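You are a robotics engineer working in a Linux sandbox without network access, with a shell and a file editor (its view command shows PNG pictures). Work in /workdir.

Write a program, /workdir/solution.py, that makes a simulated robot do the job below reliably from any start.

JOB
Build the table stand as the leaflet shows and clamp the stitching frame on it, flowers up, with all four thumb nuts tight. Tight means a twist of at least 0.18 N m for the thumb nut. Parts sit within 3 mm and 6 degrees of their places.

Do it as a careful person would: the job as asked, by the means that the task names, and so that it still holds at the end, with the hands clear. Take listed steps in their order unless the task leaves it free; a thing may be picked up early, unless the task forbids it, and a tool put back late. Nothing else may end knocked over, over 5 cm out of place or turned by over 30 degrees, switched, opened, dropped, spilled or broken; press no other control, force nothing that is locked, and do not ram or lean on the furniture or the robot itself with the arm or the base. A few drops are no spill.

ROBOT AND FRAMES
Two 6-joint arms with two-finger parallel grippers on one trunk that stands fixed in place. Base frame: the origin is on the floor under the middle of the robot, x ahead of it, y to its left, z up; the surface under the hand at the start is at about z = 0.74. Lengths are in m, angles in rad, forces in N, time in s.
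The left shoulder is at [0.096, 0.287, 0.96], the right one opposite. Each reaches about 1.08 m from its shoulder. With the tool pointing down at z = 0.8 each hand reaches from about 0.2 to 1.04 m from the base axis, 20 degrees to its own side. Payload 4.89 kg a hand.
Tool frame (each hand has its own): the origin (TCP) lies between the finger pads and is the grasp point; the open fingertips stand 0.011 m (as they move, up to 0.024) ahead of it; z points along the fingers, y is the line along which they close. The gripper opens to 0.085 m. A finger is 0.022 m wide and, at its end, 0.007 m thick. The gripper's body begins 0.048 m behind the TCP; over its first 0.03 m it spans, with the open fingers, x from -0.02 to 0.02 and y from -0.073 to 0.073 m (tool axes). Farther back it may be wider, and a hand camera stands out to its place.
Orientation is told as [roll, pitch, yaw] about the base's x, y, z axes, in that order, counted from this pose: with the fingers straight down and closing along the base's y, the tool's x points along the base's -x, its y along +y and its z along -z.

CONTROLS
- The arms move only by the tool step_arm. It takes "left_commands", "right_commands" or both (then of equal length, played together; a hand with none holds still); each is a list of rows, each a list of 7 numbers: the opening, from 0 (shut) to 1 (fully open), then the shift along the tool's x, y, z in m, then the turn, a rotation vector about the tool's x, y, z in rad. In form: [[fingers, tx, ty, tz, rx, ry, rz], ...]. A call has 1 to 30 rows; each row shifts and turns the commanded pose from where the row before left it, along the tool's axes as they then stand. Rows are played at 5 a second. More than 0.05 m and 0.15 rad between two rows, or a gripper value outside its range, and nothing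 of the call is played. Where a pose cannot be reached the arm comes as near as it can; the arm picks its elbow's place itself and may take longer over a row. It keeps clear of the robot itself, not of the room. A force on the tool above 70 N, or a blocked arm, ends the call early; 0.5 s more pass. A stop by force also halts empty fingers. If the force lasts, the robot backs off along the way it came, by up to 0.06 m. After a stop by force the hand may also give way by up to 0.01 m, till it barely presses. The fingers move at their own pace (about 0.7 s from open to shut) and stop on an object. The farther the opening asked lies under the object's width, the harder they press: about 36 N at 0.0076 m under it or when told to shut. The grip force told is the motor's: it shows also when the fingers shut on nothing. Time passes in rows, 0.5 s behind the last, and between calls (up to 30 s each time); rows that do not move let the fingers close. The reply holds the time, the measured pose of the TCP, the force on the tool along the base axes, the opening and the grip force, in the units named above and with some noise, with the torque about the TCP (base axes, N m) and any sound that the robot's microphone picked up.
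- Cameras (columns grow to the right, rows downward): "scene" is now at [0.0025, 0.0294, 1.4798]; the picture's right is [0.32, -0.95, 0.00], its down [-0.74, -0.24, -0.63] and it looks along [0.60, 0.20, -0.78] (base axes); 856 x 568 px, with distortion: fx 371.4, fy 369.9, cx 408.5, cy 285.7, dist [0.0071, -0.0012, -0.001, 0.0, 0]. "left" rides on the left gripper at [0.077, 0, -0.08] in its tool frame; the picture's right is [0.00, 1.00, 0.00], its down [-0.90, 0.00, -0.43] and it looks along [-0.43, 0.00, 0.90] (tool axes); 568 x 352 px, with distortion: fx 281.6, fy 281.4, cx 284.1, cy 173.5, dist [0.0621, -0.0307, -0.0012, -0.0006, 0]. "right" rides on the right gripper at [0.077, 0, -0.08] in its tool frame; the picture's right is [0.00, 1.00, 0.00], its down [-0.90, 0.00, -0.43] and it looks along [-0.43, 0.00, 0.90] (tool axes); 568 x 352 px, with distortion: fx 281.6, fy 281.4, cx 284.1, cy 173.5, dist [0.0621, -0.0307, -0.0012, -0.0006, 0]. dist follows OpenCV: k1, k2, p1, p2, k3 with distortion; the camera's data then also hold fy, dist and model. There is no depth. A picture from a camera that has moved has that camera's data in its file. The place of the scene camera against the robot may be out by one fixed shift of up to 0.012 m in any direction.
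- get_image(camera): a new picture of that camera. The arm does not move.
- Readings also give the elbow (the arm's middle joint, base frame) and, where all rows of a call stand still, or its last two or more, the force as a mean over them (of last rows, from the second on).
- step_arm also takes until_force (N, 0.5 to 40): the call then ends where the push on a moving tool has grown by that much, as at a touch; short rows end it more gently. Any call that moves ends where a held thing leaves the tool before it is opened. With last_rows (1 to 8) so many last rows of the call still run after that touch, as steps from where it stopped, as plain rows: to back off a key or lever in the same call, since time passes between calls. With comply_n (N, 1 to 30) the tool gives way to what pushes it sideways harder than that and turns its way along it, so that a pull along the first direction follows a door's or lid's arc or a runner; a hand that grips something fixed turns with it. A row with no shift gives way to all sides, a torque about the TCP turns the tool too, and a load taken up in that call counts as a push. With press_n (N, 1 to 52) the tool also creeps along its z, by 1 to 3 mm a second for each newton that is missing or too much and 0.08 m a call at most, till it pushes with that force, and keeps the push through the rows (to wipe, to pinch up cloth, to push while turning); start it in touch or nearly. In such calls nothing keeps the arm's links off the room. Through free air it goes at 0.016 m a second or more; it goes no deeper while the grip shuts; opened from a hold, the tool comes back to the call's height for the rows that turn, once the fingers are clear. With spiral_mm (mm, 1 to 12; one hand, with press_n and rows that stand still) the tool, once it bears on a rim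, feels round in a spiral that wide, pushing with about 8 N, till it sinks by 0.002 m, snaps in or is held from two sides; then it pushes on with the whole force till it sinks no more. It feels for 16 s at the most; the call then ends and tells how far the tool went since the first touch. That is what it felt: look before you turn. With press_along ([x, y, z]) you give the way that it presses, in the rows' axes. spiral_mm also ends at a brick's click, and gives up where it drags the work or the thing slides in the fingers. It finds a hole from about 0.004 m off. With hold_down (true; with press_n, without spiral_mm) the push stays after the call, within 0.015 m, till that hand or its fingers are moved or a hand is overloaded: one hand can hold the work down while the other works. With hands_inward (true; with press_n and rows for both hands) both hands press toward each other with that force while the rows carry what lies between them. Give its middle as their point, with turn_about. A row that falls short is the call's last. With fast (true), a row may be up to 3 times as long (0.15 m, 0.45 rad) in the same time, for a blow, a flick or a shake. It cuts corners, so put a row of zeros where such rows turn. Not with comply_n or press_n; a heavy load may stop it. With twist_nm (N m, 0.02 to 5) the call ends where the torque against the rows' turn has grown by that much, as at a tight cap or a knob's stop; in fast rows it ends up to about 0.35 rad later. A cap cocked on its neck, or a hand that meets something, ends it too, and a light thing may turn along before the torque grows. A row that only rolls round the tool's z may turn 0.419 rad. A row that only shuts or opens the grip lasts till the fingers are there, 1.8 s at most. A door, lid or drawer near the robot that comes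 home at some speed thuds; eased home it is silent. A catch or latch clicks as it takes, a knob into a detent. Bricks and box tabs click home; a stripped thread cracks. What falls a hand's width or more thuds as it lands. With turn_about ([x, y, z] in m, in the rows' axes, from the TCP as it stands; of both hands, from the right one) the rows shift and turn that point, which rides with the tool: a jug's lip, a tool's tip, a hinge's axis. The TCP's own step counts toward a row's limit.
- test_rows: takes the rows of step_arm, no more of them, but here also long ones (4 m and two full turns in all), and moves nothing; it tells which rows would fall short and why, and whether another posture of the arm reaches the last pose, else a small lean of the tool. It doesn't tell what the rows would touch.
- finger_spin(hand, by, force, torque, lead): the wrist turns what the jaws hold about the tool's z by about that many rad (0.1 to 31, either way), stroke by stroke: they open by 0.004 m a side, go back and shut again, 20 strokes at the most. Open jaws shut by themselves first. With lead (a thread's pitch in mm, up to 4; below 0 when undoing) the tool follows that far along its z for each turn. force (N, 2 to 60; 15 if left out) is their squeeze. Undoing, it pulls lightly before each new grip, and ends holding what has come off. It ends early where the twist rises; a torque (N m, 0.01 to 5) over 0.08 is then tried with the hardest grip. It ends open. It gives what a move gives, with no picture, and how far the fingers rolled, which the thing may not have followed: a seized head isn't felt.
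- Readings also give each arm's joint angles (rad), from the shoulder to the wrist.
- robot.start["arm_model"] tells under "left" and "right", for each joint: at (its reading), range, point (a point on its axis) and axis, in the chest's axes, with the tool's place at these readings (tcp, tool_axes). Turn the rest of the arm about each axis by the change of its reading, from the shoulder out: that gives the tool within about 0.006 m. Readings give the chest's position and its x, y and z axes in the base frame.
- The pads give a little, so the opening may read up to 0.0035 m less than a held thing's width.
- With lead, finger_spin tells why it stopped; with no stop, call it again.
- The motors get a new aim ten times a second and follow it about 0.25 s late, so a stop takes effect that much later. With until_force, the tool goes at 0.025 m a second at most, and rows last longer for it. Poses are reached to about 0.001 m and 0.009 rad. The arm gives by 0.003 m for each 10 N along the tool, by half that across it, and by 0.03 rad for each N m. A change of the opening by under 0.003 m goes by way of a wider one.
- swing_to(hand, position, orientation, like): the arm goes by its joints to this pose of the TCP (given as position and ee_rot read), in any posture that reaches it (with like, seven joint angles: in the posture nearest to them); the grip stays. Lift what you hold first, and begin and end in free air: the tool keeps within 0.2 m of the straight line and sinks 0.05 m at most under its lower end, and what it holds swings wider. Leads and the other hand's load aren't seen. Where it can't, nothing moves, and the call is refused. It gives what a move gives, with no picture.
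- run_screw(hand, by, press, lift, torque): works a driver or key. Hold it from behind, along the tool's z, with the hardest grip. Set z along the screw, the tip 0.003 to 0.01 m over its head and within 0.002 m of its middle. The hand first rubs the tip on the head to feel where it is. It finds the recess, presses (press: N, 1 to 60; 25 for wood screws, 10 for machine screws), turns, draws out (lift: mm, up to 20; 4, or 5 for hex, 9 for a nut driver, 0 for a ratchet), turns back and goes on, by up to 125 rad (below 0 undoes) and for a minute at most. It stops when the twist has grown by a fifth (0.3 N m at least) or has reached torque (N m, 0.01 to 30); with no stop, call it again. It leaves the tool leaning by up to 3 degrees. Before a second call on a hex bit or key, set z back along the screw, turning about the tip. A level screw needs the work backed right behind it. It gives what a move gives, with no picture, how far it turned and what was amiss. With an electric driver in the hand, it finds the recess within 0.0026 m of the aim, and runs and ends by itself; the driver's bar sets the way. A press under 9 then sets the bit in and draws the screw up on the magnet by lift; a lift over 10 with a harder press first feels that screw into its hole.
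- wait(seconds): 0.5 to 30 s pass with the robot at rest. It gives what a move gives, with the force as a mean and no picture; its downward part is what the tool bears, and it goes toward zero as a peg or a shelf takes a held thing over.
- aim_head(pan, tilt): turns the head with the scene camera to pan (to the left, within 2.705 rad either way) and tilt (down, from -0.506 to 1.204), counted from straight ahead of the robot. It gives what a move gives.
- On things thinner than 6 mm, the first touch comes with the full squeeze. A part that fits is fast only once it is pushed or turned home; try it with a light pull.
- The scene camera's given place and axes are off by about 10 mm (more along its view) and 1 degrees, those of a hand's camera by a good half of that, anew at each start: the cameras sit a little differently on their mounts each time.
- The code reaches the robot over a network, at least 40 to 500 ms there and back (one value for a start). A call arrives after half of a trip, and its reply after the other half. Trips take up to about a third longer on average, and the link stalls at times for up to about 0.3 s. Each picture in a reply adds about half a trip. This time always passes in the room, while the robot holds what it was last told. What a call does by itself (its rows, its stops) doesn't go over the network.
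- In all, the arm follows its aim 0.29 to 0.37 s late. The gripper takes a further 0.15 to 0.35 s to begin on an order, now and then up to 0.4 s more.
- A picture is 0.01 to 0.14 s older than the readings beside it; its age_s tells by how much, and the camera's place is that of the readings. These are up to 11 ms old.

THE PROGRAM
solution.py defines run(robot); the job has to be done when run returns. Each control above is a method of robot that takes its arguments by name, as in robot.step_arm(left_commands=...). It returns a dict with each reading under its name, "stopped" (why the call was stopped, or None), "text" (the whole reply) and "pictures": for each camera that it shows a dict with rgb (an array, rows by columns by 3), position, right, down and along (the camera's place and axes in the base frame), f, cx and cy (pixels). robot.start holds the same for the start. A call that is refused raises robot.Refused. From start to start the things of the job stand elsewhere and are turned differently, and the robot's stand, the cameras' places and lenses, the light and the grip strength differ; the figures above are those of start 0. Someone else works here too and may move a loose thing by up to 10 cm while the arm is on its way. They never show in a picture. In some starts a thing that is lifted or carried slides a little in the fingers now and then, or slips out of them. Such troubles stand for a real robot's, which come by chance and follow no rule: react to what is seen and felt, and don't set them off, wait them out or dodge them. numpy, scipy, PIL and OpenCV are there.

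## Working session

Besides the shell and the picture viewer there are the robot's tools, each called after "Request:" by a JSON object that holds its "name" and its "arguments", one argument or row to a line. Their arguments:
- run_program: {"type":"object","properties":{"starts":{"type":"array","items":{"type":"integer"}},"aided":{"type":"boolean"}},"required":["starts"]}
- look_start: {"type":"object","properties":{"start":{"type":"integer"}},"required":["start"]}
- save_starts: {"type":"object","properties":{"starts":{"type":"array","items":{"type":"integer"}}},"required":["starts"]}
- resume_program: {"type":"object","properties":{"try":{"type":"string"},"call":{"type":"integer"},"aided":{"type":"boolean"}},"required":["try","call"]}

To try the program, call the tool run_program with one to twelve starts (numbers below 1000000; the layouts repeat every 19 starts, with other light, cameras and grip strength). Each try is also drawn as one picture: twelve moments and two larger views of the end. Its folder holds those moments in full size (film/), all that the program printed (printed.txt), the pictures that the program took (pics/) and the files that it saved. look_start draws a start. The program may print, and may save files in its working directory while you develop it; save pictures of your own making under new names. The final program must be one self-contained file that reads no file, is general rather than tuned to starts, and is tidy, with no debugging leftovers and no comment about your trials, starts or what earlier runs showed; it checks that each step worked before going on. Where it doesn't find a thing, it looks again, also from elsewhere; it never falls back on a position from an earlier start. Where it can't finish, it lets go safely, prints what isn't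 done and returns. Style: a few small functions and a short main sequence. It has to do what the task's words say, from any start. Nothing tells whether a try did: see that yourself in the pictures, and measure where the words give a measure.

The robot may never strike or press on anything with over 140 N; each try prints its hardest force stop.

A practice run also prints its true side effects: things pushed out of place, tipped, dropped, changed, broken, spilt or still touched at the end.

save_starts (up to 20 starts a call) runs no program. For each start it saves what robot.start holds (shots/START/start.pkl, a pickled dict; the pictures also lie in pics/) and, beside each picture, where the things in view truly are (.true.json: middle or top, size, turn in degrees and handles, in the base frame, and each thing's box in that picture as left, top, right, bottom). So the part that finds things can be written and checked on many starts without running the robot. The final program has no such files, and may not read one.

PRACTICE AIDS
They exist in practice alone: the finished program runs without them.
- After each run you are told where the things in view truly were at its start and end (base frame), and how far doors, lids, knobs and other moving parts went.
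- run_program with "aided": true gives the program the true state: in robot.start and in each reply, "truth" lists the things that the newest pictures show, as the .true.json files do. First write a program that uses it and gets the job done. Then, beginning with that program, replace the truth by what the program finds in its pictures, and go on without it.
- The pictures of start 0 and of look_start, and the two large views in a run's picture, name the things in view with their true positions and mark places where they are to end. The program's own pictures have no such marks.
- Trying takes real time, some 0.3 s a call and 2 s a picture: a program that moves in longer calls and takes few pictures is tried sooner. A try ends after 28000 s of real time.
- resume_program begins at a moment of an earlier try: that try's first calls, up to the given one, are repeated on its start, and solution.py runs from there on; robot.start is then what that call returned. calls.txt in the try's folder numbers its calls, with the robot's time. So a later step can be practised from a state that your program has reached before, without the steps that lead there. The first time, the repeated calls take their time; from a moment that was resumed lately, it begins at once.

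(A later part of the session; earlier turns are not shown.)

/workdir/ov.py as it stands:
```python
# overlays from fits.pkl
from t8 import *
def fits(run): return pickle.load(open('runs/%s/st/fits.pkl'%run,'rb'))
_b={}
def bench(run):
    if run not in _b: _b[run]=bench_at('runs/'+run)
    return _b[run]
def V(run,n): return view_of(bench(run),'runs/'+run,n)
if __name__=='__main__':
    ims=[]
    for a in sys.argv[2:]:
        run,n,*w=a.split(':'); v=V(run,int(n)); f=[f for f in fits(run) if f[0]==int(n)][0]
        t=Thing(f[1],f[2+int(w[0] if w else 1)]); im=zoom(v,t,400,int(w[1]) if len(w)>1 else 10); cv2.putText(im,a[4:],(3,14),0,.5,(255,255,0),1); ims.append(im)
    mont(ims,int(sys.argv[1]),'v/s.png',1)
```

```bash
cd /workdir && for n in 406; do echo "#### $n"; grep -v 'mount \[\|miss\|review\|travel\| pic \|====\|recall' runs/027_start$n/log.txt | awk '/LAY/{f=1} f' | grep -v 'peck\|borne\|slide\|tip\|seat' | cut -c1-190 | head -90; done
```

```text
#### 406
LAY side bar (-90, 0) left [-1.7, -0.0, 39.0, 135.0, 0.0, -90.0] [618.4, 578.1, 853.1, -90.0, 0.0, 90.0]
  seen 0.76 [0.0, 1.0, 0.0, 0.0, 0.0, 0.1]
  gripped 38.9 of 39.0 [0.  0.  0.2] 124.2 24.5
  in hand 0.63 [0.0, 0.0, -0.0, 0.0, 0.0, -0.0] of 0.63 0.66 0.69
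    lower [-0.14, -0.55, -0.53, 0.08, -0.41, -0.14] [-0.5 -0.4  3.9] [-0.01  0.04 -0.01] 148.0 False
  placed side bar 0.74 [-0.5, 0.0, -0.5, -0.0, -0.6, 0.0] of 0.74 0.79
LAY side bar (180, -6.2) left [-1.4, 0.0, 24.3, 45.0, 0.0, 90.0] [555.1, 847.5, 757.0, 180.0, -6.2, 30.0]
  seen 0.78 [-1.1, 0.0, 0.2, -0.0, 1.7, -0.0]
  gripped 39.2 of 39.0 [0.2 0.  0.2] 171.3 24.9
  in hand 0.66 [0.1, -0.3, 0.0, 0.1, 0.0, -0.0] of 0.66 0.69 0.67
   stopped stopped in row 10 (left hand): the force on the tool changed by as much as was asked; the commanded  [ 1.3  0.2 -1. ] [544.2, 862.3, 815.6, 171.2, 44.5, 113.9] 0.0392
  in hand 0.1 [-0.5, -0.0, -0.9, 0.0, 10.9, -0.0] of 0.03 0.05 0.1
    lower [-0.08, 0.81, -0.9, 0.07, -0.02, 0.01] [ 1.1 -0.5  1. ] [-0.01 -0.06  0.  ] 194.6 False
   stopped stopped in row 3 (left hand): the force on the tool changed by as much as was asked; the commanded p [-1.1  0.4 -0.1] [544.5, 863.6, 814.0, 171.1, 44.6, 113.8] 0.0392
  placed side bar 0.7 [-0.3, -0.0, -20.0, -0.1, -0.2, -0.1] of 0.4 0.7
  search side bar 16 2 []
  search side bar 16 2 [(0.59, [399.0, 577.0, 780.0, -177.0, -90.0, 0.0]), (0.48, [350.0, 217.0, 757.0, -180.0, -6.0, -180.0])]
  search side bar 16 2 [(0.59, [399.0, 577.0, 780.0, -177.0, -90.0, 0.0]), (0.48, [350.0, 217.0, 757.0, -180.0, -6.0, -180.0])]
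  search side bar 208 1 [(0.39, [561.0, 840.0, 774.0, 177.0, -5.0, 31.0]), (0.38, [558.0, 849.0, 774.0, 8.0, 20.0, -147.0])]
TRUTH 308 {'name': 'side bar', 'centre': [0.556, 0.848, 0.79], 'size': [0.039, 0.228, 0.02], 'yaw': 30.0, 'tilt': 173, 'foot_top_z': [0.778, 0.802]}
LAY thumb nut (90, 0) right [-5.6, -0.0, 38.0, -125.0, -0.0, -90.0] [414.0, -159.8, 751.9, 90.0, 0.0, 0.0]
  seen 0.76 [-0.0, -0.0, 0.0, 0.0, 0.0, 0.0]
  gripped 0.0 of 25.5 [ 0.1 -0.1  0. ] 351.5 18.9
LAY failed the thumb nut is not in the grip
  search thumb nut 6 2 [(0.8, [442.0, -117.0, 739.0, 0.0, 0.0, -21.0])]
dish [-40.0, -112.0, 16.0, 0.0, 0.0, 0.0] True 0.7 left [586.6, 7.3, 739.0, 0.0, 0.0, 91.8] [0.0, -38.3, 36.4, 180.0, 0.0, 90.0] 0.021 
  seen 0.84 [0.7, -0.0, 0.0, 0.0, 0.0, 0.2]
  gripped 3.0 of 3.0 [-0.9  0.3 -0.4] 397.9 19.7
  stand 0.85 156 [-0.42, 0.24, 0.0, 0.0, 0.0, 0.01]
  in hand 0.63 [-0.3, 0.0, 0.0, -0.0, 0.0, 0.0] of 0.63 0.68 0.68
    lower [0.2, 0.22, 0.1, 0.02, -0.16, 0.21] [-1.3  1.7  3.1] [-0.08  0.05  0.02] 409.9 False
  placed dish 0.67 [-0.1, 0.6, 0.0, 0.0, 0.0, 0.6] of 0.67 0.69
pincushion [55.0, -112.0, 9.0, 0.0, 0.0, 0.0] True 1.01 right [875.9, -18.6, 739.0, 0.0, 0.0, -2.7] [10.1, -0.0, 41.9, 155.0, 0.0, -90.0] 0.058 
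  seen 0.74 [-0.5, 1.2, 0.0, 0.0, 0.0, -0.0]
  gripped 39.9 of 40.0 [0.  0.3 0.1] 436.9 24.4
  stand 0.87 126 [1.08, 0.13, 0.0, 0.0, 0.0, -0.12]
  in hand 0.72 [-0.3, 0.2, 0.0, -0.0, 0.0, 0.0] of 0.72 0.74 0.79
   stopped stopped in row 2 (right hand): it sank and bears again, or is held from two sides; the commanded pos [0.6 0.4 0.3] [677.8, 147.4, 791.2, 179.8, 25.9, -174.5] 0.0399
    spiral [0.59, -0.31, 0.14, 0.31, -0.63, 0.21] [0.6 0.4 0.3] 472.3 ["right joints allow a turn about the tool's z of: [2.443, -3.491]", 'the right tool went since the first touch: [0.0001
    lower [0.09, 0.06, 0.14, -0.0, 0.0, -0.11] [-0.8 -0.4  4.2] [-0.03  0.03 -0.01] 473.8 False
  placed pincushion 0.77 [0.0, 0.6, 0.0, 0.0, 0.0, 0.0] of 0.77 0.8
leg [115.0, -97.0, 7.0, 0.0, 0.0, 0.0] True 0.0 left [658.3, -147.0, 744.0, 0.0, 0.0, 90.4] [-0.0, 0.0, 103.1, 180.0, 0.0, 180.0] 0.042 
  seen 0.64 [0.8, 1.0, 0.0, 0.0, 0.0, 1.5]
  gripped 24.0 of 24.0 [0.6 0.  0.4] 496.3 25.2
  stand 0.91 132 [-0.83, 0.17, 0.0, 0.0, 0.0, 0.08]
  in hand 0.62 [-0.7, 0.0, -0.0, 0.1, 0.0, -0.0] of 0.62
   stopped stopped in row 20 (left hand): the force on the tool changed by as much as was asked; the commanded  [0.  0.5 0.9] [742.0, 173.1, 863.7, -179.9, -0.2, -174.6] 0.024
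    lower [0.04, -0.32, 0.42, -0.02, -0.35, -0.08] [ 1.6 -0.4  4. ] [ 0.04 -0.09 -0.03] 517.0 False
  placed leg 0.74 [0.1, -0.1, 0.0, 0.0, 0.0, 0.0] of 0.74 0.76
leg [115.0, 97.0, 7.0, 0.0, 0.0, 0.0] True 0.0 left [657.9, -79.9, 744.0, 0.0, 0.0, 89.7] [-0.0, 0.0, 103.1, 180.0, 0.0, 180.0] 0.042 
  seen 0.71 [0.9, 0.7, 0.0, 0.0, 0.0, 2.3]
  gripped 23.8 of 24.0 [-0.2  0.4  0.2] 533.3 24.1
  stand 0.85 127 [-0.13, -0.13, 0.0, 0.0, 0.0, -0.02]
  in hand 0.67 [0.0, 0.0, -0.0, -0.0, 0.0, 0.0] of 0.67
   stopped stopped in row 20 (left hand): the force on the tool changed by as much as was asked; the commanded  [ 0.9 -0.1  0.2] [723.8, 366.7, 864.3, 180.0, 0.3, -174.6] 0.0238
    lower [0.64, 0.19, 0.3, -0.14, -0.07, -0.1] [-0.8 -1.3  5.9] [-0.06  0.05  0.02] 554.1 False
  placed leg 0.71 [0.0, 0.5, 0.0, 0.0, 0.0, -0.1] of 0.71 0.75
leg [-115.0, -97.0, 7.0, 0.0, 0.0, 0.0] True 0.0 left [657.5, 53.2, 744.0, 0.0, 0.0, 90.5] [-0.0, 0.0, 103.1, 180.0, 0.0, 180.0] 0.042 
  seen 0.74 [0.4, 0.9, 0.0, 0.0, 0.0, 1.5]
  gripped 23.9 of 24.0 [0.3 0.1 0.8] 569.8 24.9
  stand 0.74 261 [-0.11, 0.45, 0.0, 0.0, 0.0, 0.1]
  in hand 0.63 [-0.9, 0.0, 0.0, 0.1, 0.0, -0.0] of 0.63
   stopped stopped in row 21 (left hand): the force on the tool changed by as much as was asked; the commanded  [0.  0.6 1.1] [511.2, 151.6, 864.5, 179.6, -0.3, -174.2] 0.0239
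    lower [0.56, -0.36, 0.7, -0.24, -0.02, -0.26] [0.8 0.4 4.9] [ 0.01  0.08 -0.01] 589.5 False
  placed leg 0.71 [0.2, 0.9, 0.0, 0.0, 0.0, 5.1] of 0.71 0.74
leg [-115.0, 97.0, 7.0, 0.0, 0.0, 0.0] True 0.0 left [657.8, -13.8, 744.0, 0.0, 0.0, 90.0] [-0.0, -0.0, 103.1, 180.0, 0.0, -90.0] 0.042 
  seen 0.71 [0.1, 1.6, 0.0, 0.0, 0.0, 2.2]
  gripped 24.2 of 24.0 [ 0.3 -0.1  1.5] 607.9 24.5
  stand 0.71 364 [0.14, -0.51, 0.0, 0.0, 0.0, -0.05]
  in hand 0.64 [-0.2, 0.0, -0.0, 0.2, 0.0, -0.1] of 0.64
   stopped stopped in row 20 (left hand): the force on the tool changed by as much as was asked; the commanded  [0.5 1.  1. ] [494.1, 344.0, 864.8, -179.8, 0.0, -174.4] 0.0242
    lower [0.54, 0.37, 0.72, 0.09, 0.01, 0.11] [-0.8 -0.2  5.4] [-0.03  0.06 -0.01] 630.0 False
  placed leg 0.8 [-0.0, -0.1, 0.0, 0.0, 0.0, 0.5] of 0.8 0.81
side bar [120.0, 0.0, 112.0, 0.0, 0.0, 0.0] True 0.3 left [727.6, 584.8, 739.0, 0.0, 0.0, 178.3] [-15.0, -0.0, 25.8, 180.0, 0.0, -90.0] 0.057 
  seen 0.88 [0.0, 0.2, 0.0, 0.0, 0.0, -0.0]
  gripped 39.1 of 39.0 [0.6 0.6 0.2] 646.8 24.6
  stand 0.73 231 [-0.54, 0.19, 0.0, 0.0, 0.0, 0.02]
  in hand 0.69 [-0.2, 0.2, -0.0, 0.0, -0.0, 0.3] of 0.69 0.73 0.74
    lower [0.52, 0.4, 0.2, 0.0, -0.01, 0.02] [-0.5  0.3  5. ] [-0.18  0.08 -0.02] 665.8 False
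  placed side bar 0.82 [0.6, 0.2, 0.0, 0.0, 0.0, 0.0] of 0.82 0.81
side bar [-120.0, 0.0, 112.0, 0.0, 0.0, 180.0] False 0.63 left [398.5, 576.8, 780.4, -176.7, -90.0, 0.0] [-0.0, -9.7, 34.3, -90.0, 90.0, 0.0] 0.037 [615.5, 578.1, 752.7, 0.0, -45.0, 0.0]
  seen 0.5 [0.0, -2.2, 2.3, -0.2, 0.0, -0.0]
  seen 0.49 [0.0, -1.3, 0.5, 0.0, 0.0, 0.0]
  gripped 0.0 of 19.4 [ 0.1  0.3 -0.6] 694.7 18.5
SETBACK the side bar is not in the grip
  search side bar 24 2 [(0.38, [564.0, 416.0, 780.0, 85.0, 90.0, 0.0])]
  search side bar 24 2 [(0.58, [1072.0, -369.0, 753.0, 0.0, 45.0, -0.0]), (0.42, [748.0, 264.0, 885.0, 6.0, -90.0, 0.0])]
  search side bar 24 2 [(0.58, [1072.0, -369.0, 753.0, 0.0, 45.0, -0.0]), (0.42, [748.0, 264.0, 885.0, 6.0, -90.0, 0.0])]
  search side bar 312 1 [(0.5, [543.0, 580.0, 775.0, 179.0, 76.0, 2.0]), (0.41, [402.0, 575.0, 782.0, -135.0, 77.0, -133.0])]
TRUTH 613 {'name': 'side bar', 'centre': [0.556, 0.848, 0.79], 'size': [0.039, 0.228, 0.02], 'yaw': 30.0, 'tilt': 173, 'foot_top_z': [0.778, 0.802]}
```

```bash
cd /workdir && for n in 406; do echo "#### $n"; grep -v 'mount \[\|miss\|review\|travel\| pic \|====\|recall' runs/027_start$n/log.txt | awk '/LAY/{f=1} f' | grep -v 'peck\|borne\|slide\|tip\|seat' | cut -c1-230 | tail -n +91 | head -60; done
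```

```text
#### 406
nudge right [1071.7, -369.0, 752.7, 0.0, 45.0, -0.0] [1057.6, -500.7, 791.3, 180.0, -25.8, 10.8] [-7.51 39.29  0.  ]
   stopped stopped in row 26 (right hand): the force on the tool passed its limit at 70 N (the readings are fro [-3.4 -0.2  1.7] [950.6, -525.0, 869.4, 172.0, -20.8, 33.5] 0.0074
SETBACK the right arm was stopped: stopped in row 26 (right hand): the force on the tool passed its limit at 70 N (the readings are from after the stop); the 
  search side bar 24 2 [(0.3, [821.0, -329.0, 739.0, 0.0, 0.0, 179.0])]
  search side bar 24 2 [(0.55, [403.0, 576.0, 780.0, -3.0, 90.0, 0.0]), (0.51, [549.0, 583.0, 780.0, 177.0, 90.0, 0.0])]
  search side bar 24 2 [(0.55, [403.0, 576.0, 780.0, -3.0, 90.0, 0.0]), (0.51, [549.0, 583.0, 780.0, 177.0, 90.0, 0.0])]
  search side bar 312 1 [(0.42, [886.0, -648.0, 761.0, 177.0, 70.0, -9.0])]
side bar [-120.0, 0.0, 112.0, 0.0, 0.0, 180.0] False 0.63 left [402.6, 576.4, 780.4, -3.1, 90.0, 0.0] [-0.0, 6.0, 32.5, 90.0, -90.0, 0.0] 0.03 [615.5, 578.1, 752.7, 0.0, 45.0, 180.0]
  seen 0.49 [0.0, -3.2, -1.8, 0.0, 0.0, -0.0]
  seen 0.51 [0.0, -1.0, -0.4, -0.1, 0.0, 0.0]
  gripped 0.1 of 12.0 [0.3 0.4 0.2] 967.2 19.7
SETBACK the side bar is not in the grip
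  search side bar 24 2 []
  search side bar 24 2 [(0.58, [1046.0, -348.0, 753.0, 0.0, 45.0, 2.0]), (0.42, [748.0, 265.0, 885.0, 6.0, -90.0, 0.0])]
  search side bar 24 2 [(0.58, [1046.0, -348.0, 753.0, 0.0, 45.0, 2.0]), (0.42, [748.0, 265.0, 885.0, 6.0, -90.0, 0.0])]
  search side bar 312 1 [(0.53, [543.0, 586.0, 774.0, -179.0, 75.0, 4.0]), (0.42, [398.0, 590.0, 773.0, 170.0, 88.0, 173.0])]
TRUTH 613 {'name': 'side bar', 'centre': [0.556, 0.848, 0.79], 'size': [0.039, 0.228, 0.02], 'yaw': 30.0, 'tilt': 173, 'foot_top_z': [0.778, 0.802]}
nudge right [1045.9, -347.9, 752.7, -0.0, 45.0, 1.6] [1062.3, -478.9, 772.2, 180.0, -25.8, 9.6] [-6.66 39.44  0.  ]
   stopped stopped in row 27 (right hand): the force on the tool passed its limit at 70 N (the readings are fro [-4.9 -1.8  3.4] [970.6, -497.4, 849.5, 172.4, -21.4, 28.2] 0.0087
SETBACK the right arm was stopped: stopped in row 27 (right hand): the force on the tool passed its limit at 70 N (the readings are from after the stop); the 
  search side bar 24 2 [(0.4, [781.0, -353.0, 757.0, 180.0, -6.0, 0.0]), (0.32, [820.0, -360.0, 757.0, 180.0, -6.0, 0.0])]
  search side bar 24 2 [(0.64, [404.0, 577.0, 780.0, -178.0, -90.0, 0.0]), (0.45, [549.0, 583.0, 780.0, 178.0, 90.0, 0.0])]
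  search side bar 24 2 [(0.64, [404.0, 577.0, 780.0, -178.0, -90.0, 0.0]), (0.45, [549.0, 583.0, 780.0, 178.0, 90.0, 0.0])]
  search side bar 312 1 [(0.44, [888.0, -643.0, 764.0, -179.0, -77.0, 172.0])]
side bar [-120.0, 0.0, 112.0, 0.0, 0.0, 180.0] False 0.81 left [404.1, 576.9, 780.4, -177.9, -90.0, 0.0] [-3.1, -9.7, 35.5, -90.0, 78.0, 0.0] 0.037 [660.1, 551.4, 752.7, 0.0, -45.0, 150.0]
  seen 0.44 [0.0, 1.5, -2.7, 0.6, 0.0, 0.0]
  gripped 0.0 of 19.4 [-0.1 -0.5  0.2] 1249.4 18.8
SETBACK the side bar is not in the grip
  search side bar 24 2 []
  search side bar 24 2 [(0.42, [350.0, 77.0, 757.0, 180.0, -6.0, -180.0]), (0.41, [748.0, 266.0, 885.0, 6.0, -90.0, 0.0])]
  search side bar 24 2 [(0.42, [350.0, 77.0, 757.0, 180.0, -6.0, -180.0]), (0.41, [748.0, 266.0, 885.0, 6.0, -90.0, 0.0])]
  search side bar 312 1 [(0.55, [543.0, 584.0, 772.0, -178.0, 75.0, 5.0]), (0.47, [398.0, 589.0, 772.0, -179.0, 87.0, -176.0])]
TRUTH 267 {'name': 'side bar', 'centre': [0.556, 0.848, 0.79], 'size': [0.039, 0.228, 0.02], 'yaw': 30.0, 'tilt': 173, 'foot_top_z': [0.778, 0.802]}
side bar [-120.0, 0.0, 112.0, 0.0, 0.0, 180.0] False 0.83 left [543.0, 583.5, 772.3, -178.0, 75.5, 4.9] [-0.0, 6.0, 32.5, 90.0, -90.0, 0.0] 0.03 [615.5, 578.1, 752.7, 0.0, 45.0, 180.0]
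  seen 0.6 [-0.3, 4.8, 1.1, -0.1, -0.0, -0.0]
  seen 0.51 [-0.2, 7.6, 0.4, 0.0, 0.0, 0.0]
  gripped 0.0 of 12.0 [-1.   0.2  0.3] 1380.3 20.1
SETBACK the side bar is not in the grip
  search side bar 24 2 [(0.4, [621.0, 387.0, 779.0, 180.0, -6.0, -82.0]), (0.32, [575.0, 415.0, 780.0, 96.0, -90.0, 0.0])]
  search side bar 24 2 [(0.41, [748.0, 263.0, 885.0, 5.0, -90.0, 0.0]), (0.4, [350.0, 75.0, 757.0, -180.0, -6.0, -180.0])]
  search side bar 24 2 [(0.41, [748.0, 263.0, 885.0, 5.0, -90.0, 0.0]), (0.4, [350.0, 75.0, 757.0, -180.0, -6.0, -180.0])]
  search side bar 312 1 [(0.44, [545.0, 579.0, 790.0, -146.0, 74.0, 35.0]), (0.42, [441.0, 579.0, 762.0, 179.0, -29.0, -177.0])]
TRUTH 613 {'name': 'side bar', 'centre': [0.556, 0.848, 0.79], 'size': [0.039, 0.228, 0.02], 'yaw': 30.0, 'tilt': 173, 'foot_top_z': [0.778, 0.802]}
SETBACK no side bar can be taken
  search side bar 24 2 [(0.38, [575.0, 375.0, 779.0, 180.0, -6.0, 96.0])]
  search side bar 24 2 [(0.57, [1047.0, -349.0, 753.0, 0.0, -45.0, -179.0]), (0.56, [1072.0, -332.0, 753.0, 0.0, 45.0, 0.0])]
  search side bar 24 2 [(0.57, [1047.0, -349.0, 753.0, 0.0, -45.0, -179.0]), (0.56, [1072.0, -332.0, 753.0, 0.0, 45.0, 0.0])]
  search side bar 312 1 [(0.49, [739.0, 264.0, 864.0, -2.0, -18.0, 6.0]), (0.41, [714.0, 263.0, 889.0, -12.0, -84.0, -162.0])]
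TRUTH 613 {'name': 'side bar', 'centre': [0.556, 0.848, 0.79], 'size': [0.039, 0.228, 0.02], 'yaw': 30.0, 'tilt': 173, 'foot_top_z': [0.778, 0.802]}
nudge right [1047.2, -348.6, 752.7, 0.0, -45.0, -179.0] [1062.5, -479.8, 772.2, 180.0, -25.8, 9.7] [-6.71 39.43  0.  ]
   stopped stopped in row 26 (right hand): the force on the tool passed its limit at 70 N (the readings are fro [-4.2  0.2  1.6] [971.0, -500.5, 848.4, 172.5, -21.8, 28.7] 0.0002
SETBACK the right arm was stopped: stopped in row 26 (right hand): the force on the tool passed its limit at 70 N (the readings are from after the stop); the 
```

```bash
cd /workdir && for n in 408 409 410; do echo "#### $n"; grep -v 'mount \[\|miss\|review\|travel\| pic \|====' runs/027_start$n/log.txt | awk '/DROP/{f=1} f' | grep -v 'peck\|borne\|slide\|tip\|seat' | cut -c1-230 | head -22; done
```

```text
#### 408
DROP chart post [712.5, 131.9, 986.7, -179.7, 6.2, 90.2]
SETBACK dev drop
  recall chart post post rack 0.15 [0.3, 2.4, 1.2, 2.2, 1.3, 7.4]
  recall chart post board 0.12 [-0.0, 0.6, 16.6, 3.4, 4.4, 0.1]
  search chart post 2 6 []
  recall chart post post rack 0.17 [1.5, 1.1, 21.4, 3.6, 0.2, 0.3]
  recall chart post board 0.13 [-0.3, 0.1, 15.9, 3.2, 4.3, -0.8]
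  search chart post 2 6 [(0.36, [361.0, -122.0, 747.0, 90.0, 0.0, -0.0]), (0.35, [646.0, -354.0, 747.0, 90.0, 0.0, 90.0])]
  recall chart post post rack 0.27 [-1.0, 2.8, 1.3, 7.7, -45.7, -1.0]
  recall chart post board 0.23 [-3.3, 5.6, 2.4, 10.9, 21.1, 4.1]
  search chart post 2 6 [(0.36, [361.0, -122.0, 747.0, 90.0, 0.0, -0.0]), (0.35, [646.0, -354.0, 747.0, 90.0, 0.0, 90.0])]
  search chart post 26 1 []
TRUTH 1000 {'name': 'chart post', 'centre': [0.725, 0.061, 0.79], 'size': [0.102, 0.016, 0.157], 'yaw': -87.0, 'tilt': 71, 'foot_top_z': [0.716, 0.864]}
SETBACK no chart post can be taken
  recall chart post post rack 0.0 [-0.0, 0.0, 0.0, 0.0, 0.0, 0.0]
  recall chart post board 0.13 [-2.5, 3.6, 3.1, 5.3, 2.0, 2.3]
  search chart post 2 6 []
  recall chart post post rack 0.15 [1.4, -0.6, 16.3, 2.6, -0.0, -0.3]
  recall chart post board 0.16 [2.0, 6.6, 19.7, -0.4, -7.3, -3.7]
  search chart post 2 6 [(0.34, [474.0, 496.0, 769.0, 90.0, -0.0, 172.0]), (0.34, [710.0, -352.0, 747.0, 90.0, 0.0, -89.0])]
  recall chart post post rack 0.15 [1.4, -0.6, 16.3, 2.6, -0.0, -0.3]
  recall chart post board 0.21 [1.2, 10.7, 13.9, 13.6, 40.3, 4.4]
#### 409
DROP chart post [788.8, 74.7, 985.1, 180.0, 6.2, 89.0]
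SETBACK dev drop
  recall chart post post rack 0.82 [0.3, 0.6, 0.3, 0.0, 0.0, 2.6]
  recall chart post board 0.19 [-1.0, -0.3, 6.1, -3.5, -1.5, -3.9]
chart post [0.0, 122.0, 7.0, 0.0, 0.0, 0.0] True 0.57 left [781.5, -55.0, 744.7, 0.0, 0.0, -92.8] [15.6, 0.0, 166.4, 180.0, -6.0, 180.0] 0.032 
  seen 0.8 [0.5, 0.1, 0.0, 0.0, 0.0, 2.4]
  gripped 13.9 of 14.0 [-0.5  0.4  0.4] 153.9 35.6
DROP chart post [794.5, 161.4, 987.5, 179.8, 6.0, 90.8]
SETBACK dev drop
  recall chart post post rack 0.17 [3.1, 2.7, -0.5, 8.6, 2.2, -10.9]
  recall chart post board 0.22 [-2.8, -11.2, -2.7, -4.4, 2.4, -1.2]
  search chart post 2 6 []
  recall chart post post rack 0.16 [0.0, -2.1, 19.3, 4.8, 0.6, 0.1]
  recall chart post board 0.22 [-3.3, -11.9, -2.7, -4.6, 3.7, -0.5]
  search chart post 2 6 [(0.43, [780.0, -124.0, 769.0, 90.0, 0.0, -0.0]), (0.39, [695.0, -356.0, 747.0, 90.0, 0.0, 91.0])]
  recall chart post post rack 0.16 [0.0, -2.1, 19.3, 4.8, 0.6, 0.1]
  recall chart post board 0.23 [-8.0, 1.6, 17.3, 10.3, 45.6, 1.3]
  search chart post 2 6 [(0.43, [780.0, -124.0, 769.0, 90.0, 0.0, -0.0]), (0.39, [695.0, -356.0, 747.0, 90.0, 0.0, 91.0])]
  search chart post 26 1 [(0.38, [593.0, 181.0, 772.0, 79.0, -4.0, -178.0])]
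TRUTH 1000 {'name': 'chart post', 'centre': [0.788, 0.09, 0.785], 'size': [0.102, 0.016, 0.157], 'yaw': -88.0, 'tilt': 67, 'foot_top_z': [0.707, 0.863]}
SETBACK no chart post can be taken
  recall chart post post rack 0.0 [-0.0, 0.0, 0.0, 0.0, 0.0, -0.0]
#### 410
DROP chart post [641.5, 121.9, 985.8, 179.8, 4.1, -128.7]
SETBACK dev drop
  recall chart post post rack 0.11 [3.2, 3.3, 0.5, 6.0, -4.3, -2.8]
  recall chart post board 0.17 [4.0, 3.6, 1.6, 3.7, -3.4, -0.4]
  search chart post 2 6 [(0.42, [774.0, 188.0, 747.0, 90.0, 0.0, -178.0])]
  recall chart post post rack 0.17 [2.1, 3.2, 0.2, 5.6, -1.8, -0.1]
  recall chart post board 0.3 [15.5, 10.9, 3.5, 6.0, 0.8, -0.9]
  search chart post 2 6 [(0.4, [659.0, -354.0, 747.0, 90.0, 0.0, -90.0]), (0.39, [883.0, -277.0, 747.0, 90.0, 0.0, 90.0])]
  recall chart post post rack 0.28 [-2.1, 1.7, 10.2, 17.1, 44.5, 12.8]
  recall chart post board 0.3 [15.5, 10.9, 3.5, 6.0, 0.8, -0.9]
  search chart post 2 6 [(0.4, [659.0, -354.0, 747.0, 90.0, 0.0, -90.0]), (0.39, [883.0, -277.0, 747.0, 90.0, 0.0, 90.0])]
  search chart post 26 1 [(0.38, [911.0, 333.0, 774.0, 97.0, 8.0, -84.0]), (0.33, [696.0, 179.0, 817.0, 111.0, 3.0, -12.0])]
TRUTH 1000 {'name': 'chart post', 'centre': [0.679, 0.107, 0.789], 'size': [0.102, 0.016, 0.157], 'yaw': -90.0, 'tilt': 70, 'foot_top_z': [0.714, 0.865]}
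SETBACK no chart post can be taken
  recall chart post post rack 0.31 [2.0, -2.0, 0.1, 3.2, -0.1, 1.3]
  recall chart post board 0.13 [-1.3, 0.3, 8.7, 3.8, 0.0, -1.9]
  search chart post 2 6 [(0.34, [513.0, 401.0, 769.0, 90.0, 0.0, -172.0]), (0.33, [703.0, 537.0, 769.0, 90.0, 0.0, -92.0])]
  recall chart post post rack 0.21 [1.8, 0.8, 5.0, 5.9, -1.3, -0.0]
  recall chart post board 0.16 [3.3, 5.1, -0.7, 1.7, -1.5, -0.2]
  search chart post 2 6 [(0.39, [677.0, -353.0, 747.0, 90.0, 0.0, -89.0]), (0.38, [883.0, -277.0, 747.0, 90.0, 0.0, 89.0])]
  recall chart post post rack 0.21 [1.8, 0.8, 5.0, 5.9, -1.3, -0.0]
  recall chart post board 0.22 [0.1, -3.1, 6.8, 24.6, 0.3, -0.9]
```

```bash
cd /workdir; for n in 404 411 407; do echo "#### $n"; grep -v 'mount \[\|miss\|review\|travel\| pic \|====\|recall' runs/027_start$n/log.txt | grep  'DROP\|^leg\|^chart\|SETBACK\|search.*\(leg\|post\) \|LAY\|RIGHT\|TRUTH' | cut -c1-200 | head -34; done; cat t37.py rd.py t36.py
```

```text
#### 404
  search leg rack 1 2 [(0.81, [650.0, -83.0, 739.0, 0.0, 0.0, -89.0])]
  search post rack 1 2 [(0.83, [730.0, -108.0, 739.0, 0.0, 0.0, -88.0]), (0.33, [624.0, 497.0, 739.0, 0.0, 0.0, 81.0])]
leg [115.0, 97.0, 7.0, 0.0, 0.0, 0.0] True 0.08 left [650.3, -116.6, 743.7, 0.0, 0.0, -88.9] [0.0, -0.0, 103.1, 180.0, 0.0, 0.0] 0.042 
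DROP leg [663.7, -29.3, 1038.9, -179.9, -0.3, -123.1]
SETBACK dev drop
  search leg 4 4 [(0.61, [669.0, -100.0, 772.0, 90.0, 0.0, 17.0]), (0.34, [721.0, -233.0, 772.0, 90.0, 0.0, -170.0])]
  search leg 4 4 [(0.59, [669.0, -100.0, 772.0, 90.0, 0.0, 17.0]), (0.49, [425.0, 564.0, 772.0, 90.0, 0.0, -3.0])]
  search leg 4 4 [(0.59, [669.0, -100.0, 772.0, 90.0, 0.0, 17.0]), (0.49, [425.0, 564.0, 772.0, 90.0, 0.0, -3.0])]
  search leg 52 1 [(0.6, [669.0, -99.0, 775.0, 91.0, -6.0, 17.0]), (0.36, [724.0, -236.0, 765.0, 78.0, 3.0, -175.0])]
leg [115.0, 97.0, 7.0, 0.0, 0.0, 0.0] True 0.11 left [652.6, -183.6, 743.7, 0.0, 0.0, -88.3] [0.0, 0.0, 103.1, 180.0, 0.0, 90.0] 0.042 
leg [-115.0, 97.0, 7.0, 0.0, 0.0, 0.0] True 0.12 left [650.3, -50.4, 743.7, 0.0, 0.0, -87.3] [0.0, -0.0, 103.1, 180.0, 0.0, 0.0] 0.042 
DROP leg [657.5, 42.7, 1038.0, -179.6, -0.2, -108.7]
SETBACK dev drop
  search leg 4 2 [(0.71, [650.0, -34.0, 761.0, 0.0, 0.0, 82.0]), (0.39, [745.0, -101.0, 772.0, 90.0, 0.0, 2.0])]
leg [-115.0, 97.0, 7.0, 0.0, 0.0, 0.0] True 0.02 left [650.0, -34.2, 760.7, 0.0, 0.0, 81.9] [-0.0, 0.0, 103.1, 180.0, 0.0, 180.0] 0.042 
leg [115.0, -97.0, 7.0, 0.0, 0.0, 0.0] True 0.0 left [649.2, 16.7, 743.7, 0.0, 0.0, -87.7] [0.0, 0.0, 103.1, 180.0, 0.0, 90.0] 0.042 
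leg [-115.0, -97.0, 7.0, 0.0, 0.0, 0.0] False 2.79 left [670.0, -99.4, 775.1, 91.4, -5.8, 17.0] [-118.9, -0.0, -19.0, -72.0, 0.0, -90.0] 0.015 [457.2, -107.7, 750.4, 90.0, 0.0, 150.0]
leg [-115.0, -97.0, 7.0, 0.0, 0.0, 0.0] True 1.62 left [457.2, -107.7, 750.4, 90.0, 0.0, 150.0] [84.3, 0.0, 58.4, -115.0, 0.0, 90.0] 0.042 
DROP side bar [619.7, 376.1, 953.5, 180.0, -0.1, 52.2]
SETBACK dev drop
DROP side bar [831.7, 531.4, 866.7, -179.7, 0.6, -179.8]
SETBACK dev drop
#### 411
  search leg rack 1 2 [(0.81, [746.0, -62.0, 739.0, 0.0, 0.0, -92.0])]
  search post rack 1 2 [(0.82, [838.0, -64.0, 739.0, 0.0, 0.0, -87.0])]
DROP dish [706.2, 100.9, 864.5, -179.8, 0.0, -170.2]
SETBACK dev drop
DROP pincushion [812.3, 272.2, 858.7, -179.9, 0.3, -145.9]
SETBACK dev drop
chart post [0.0, 122.0, 7.0, 0.0, 0.0, 0.0] True 0.73 left [834.6, 0.9, 744.0, 0.0, 0.0, -86.4] [31.0, 0.0, 164.7, 180.0, -12.0, 180.0] 0.032 
DROP chart post [687.5, 123.9, 1081.5, 177.2, 13.5, 93.3]
SETBACK dev drop
  search chart post 2 6 [(0.42, [799.0, 10.0, 769.0, 90.0, 0.0, -163.0])]
  search chart post 2 6 [(0.38, [675.0, -305.0, 747.0, 90.0, 0.0, 90.0]), (0.38, [801.0, 14.0, 769.0, 90.0, 0.0, -161.0])]
  search chart post 2 6 [(0.38, [675.0, -305.0, 747.0, 90.0, 0.0, 90.0]), (0.38, [801.0, 14.0, 769.0, 90.0, 0.0, -161.0])]
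  search chart post 26 1 [(0.65, [805.0, 19.0, 744.0, 76.0, 5.0, -160.0])]
chart post [0.0, 122.0, 7.0, 0.0, 0.0, 0.0] False 1.36 left [805.5, 18.9, 743.8, 75.9, 4.8, -159.6] [108.6, 0.0, 45.0, -102.0, 0.0, 90.0] 0.034 [894.1, 116.2, 746.8, 90.0, 0.0, 180.0]
chart post [0.0, 122.0, 7.0, 0.0, 0.0, 0.0] True 2.19 left [894.1, 116.2, 746.8, 90.0, 0.0, 180.0] [54.6, 0.0, 109.0, -145.0, 0.0, 90.0] 0.034 
#### 407
  search leg rack 1 4 [(0.75, [647.0, -210.0, 739.0, 0.0, 0.0, -90.0])]
  search post rack 1 2 [(0.75, [731.0, -199.0, 739.0, 0.0, 0.0, -90.0])]
LAY thumb nut (90, 0) left [8.3, -0.0, 30.3, -136.0, -10.5, 100.7] [787.9, 150.9, 751.9, 90.0, 15.0, 150.0]
LAY thumb nut (180, 0) left [4.1, 0.0, 22.2, -54.1, -12.2, 81.3] [792.0, 158.0, 755.4, -180.0, 0.0, -180.0]
LAY failed the thumb nut is not in the grip
LAY toe clamp (-90, 0) left [13.7, -0.0, 26.0, 145.0, 0.0, -90.0] [551.6, -146.9, 762.0, -90.0, 0.0, 0.0]
LAY toe clamp (180, 0) right [-1.1, -0.0, 14.9, 55.0, 0.0, -90.0] [551.6, -136.7, 759.4, 180.0, 0.0, 0.0]
RIGHT toe clamp 1.69 left [552.2, -136.4, 759.4, 180.0, 0.0, 0.3] [1.1, -0.0, 10.2, 55.0, 0.0, -90.0] [484.9, -79.2, 762.0, -90.0, 0.0, -150.0]
RIGHT toe clamp 2.07 right [484.9, -79.2, 762.0, -90.0, 0.0, -150.0] [14.1, -0.0, 24.5, 135.0, 0.0, -90.0] [490.0, -88.0, 739.0, 0.0, 0.0, 0.0]
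RIGHT done []
LAY none dish (90, 0)
# chains of moves for dropped parts
from rd import *
def E(x,y,z,r,p,w): return pose(np.array([x,y,z])/1000,Rotation.from_euler('xyz',[r,p,w],degrees=True).as_rotvec())
def chain(b,part,place):
    t0=time.time(); kind=part.kind
    for _ in range(5):
        goals=alike(kind,b.board.T@place); P=Planner(b.arms,b.known(part))
        if m:=P.move(kind,part.T,goals): print('   direct',round(m.cost,2),m.arm.side,pp(inv(m.hold),0),'lean',np.degrees([lean_of(part.T@m.hold),lean_of(m.goal@m.hold)]).round(),round(time.time()-t0)); return True
        for cr in (False,True):
            if m:=P.relay(part,goals,b.spots,b.board.T[2,3],cr): break
        if not m:
            p=P.push(part,b.spots); print('   none; push',p and (p[0].side,pp(p[1],0),p[2]*1000),round(time.time()-t0)); return False
        print('   relay','cramped'*cr,round(m.cost,2),m.arm.side,pp(inv(m.hold),0),'lean',np.degrees([lean_of(part.T@m.hold),lean_of(m.goal@m.hold)]).round(),'to',pp(m.goal,0),round(time.time()-t0)); part.move_to(m.goal)
PL=dict(STEPS)
def case(run,call,kind,T,k=0,clear=False):
    b=bench_at('runs/026_start%d'%run,call); print(run,kind,flush=True)
    ts=[t for t in b.all if t.kind==kind and t.on is not b.board]
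    part=next((t for t in ts if t in b.lost),None) or min(ts,key=lambda t:norm(t.middle-T[:3,3]))
    if part in b.lost: b.lost.remove(part)
    part.on=None; part.move_to(T)
    if clear:
        for t,p in zip([t for t in ts if t is not part],[p for j,p in enumerate(PL[kind]) if j!=k and not b.mounted(kind,p)]): t.on=b.board; t.move_to(b.board.T@p)
    chain(b,part,PL[kind][k])
C={'301':lambda:case(301,None,'leg',E(728,18,750,90,0,123),2,True),
   '317':lambda:case(317,None,'thumb nut',E(606,23,755,180,0,0),1),
   '312':lambda:case(312,230,'side bar',shifted(pose(turn=UP*1.54)@resting('side bar',(180,-6.2),.7387),(.728,.391,0)),0),
   '314':lambda:case(314,None,'pincushion',E(732,-45,786,128,6,161)),
   '304':lambda:case(304,None,'thumb nut',E(785,146,750,90,-15,20),1)}
if __name__=='__main__':
  for a in sys.argv[1:]:
    if a=='309':
        b=bench_at('runs/026_start309',115); dev_restore(b,'st/0309.pkl')
        for t in sorted([t for t in b.known() if t.kind=='leg'],key=lambda t:-lean_of(t.T))[:2]: print(309,pp(t.T,0)); T=t.T; chain(b,t,PL['leg'][3]); t.move_to(T)
    else: C[a]()
from dev import *
import dev
class R: pass
def bench_at(run,call=None):
    r=R(); r.start=pickle.load(open(run+'/st/start.pkl','rb')); b=Bench(r)
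    fs=sorted(glob.glob(run+'/st/[0-9]*.pkl')); f=[f for f in fs if call is None or int(f[-8:-4])<=call][-1]; dev_restore(b,f); return b
def view_of(b,run,n):
    p,w=pickle.load(open(run+'/st/p%03d.pkl'%n,'rb'))
    side=min(b.arms,key=lambda a:abs(a.camera.K[0,0]-p['f'])+abs(a.camera.K[0,2]-p['cx'])+(0 if p.get('name',a.side)==a.side else 9)) if 'side' not in p else b.arms[p['side']!='left']
    return View(p,side.camera,w)
# t36.py run call first last x y : look-again offline from a saved state
from ov import *
import dev
class O:
    def write(s,t): sys.stdout.write(t.replace('np.float64','').replace('.0,',','))
    def flush(s): pass
def L(*a,level=1):
    if 'review' not in a[0]: print(*a,file=O())
dev.log=L
run=sys.argv[1]; call,a,z=map(int,sys.argv[2:5]); place=np.array([*map(float,sys.argv[5:7]),740])/1000
b=bench_at('runs/'+run,call); views=[view_of(b,'runs/'+run,n) for n in range(a,z+1)]
for k,p in STEPS: b.begun[k]=p
for kind in sys.argv[7:]: b.lose(min((t for t in b.known() if t.kind==kind),key=lambda t:norm(t.middle-place)))
print('lost',[t.kind for t in b.lost]); t0=time.time()
b.review(views[:4]); print('lost',[t.kind for t in b.lost],round(time.time()-t0))
if b.lost: b.review(views); print('lost',[t.kind for t in b.lost],round(time.time()-t0)); b.seek(views,True,.5,place)
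print('lost',[t.kind for t in b.lost],round(time.time()-t0),[(t.kind,pp(t.T,0),(t.middle*1000).round()) for t in b.known() if norm((t.middle-place)[:2])<.12])
dev.LOG.append(0); os.makedirs('st',exist_ok=True); dev.CALLS[:]=[int(run[-3:]),0,0]; dev.dev_save(b,''); dev.LOG.pop()
```

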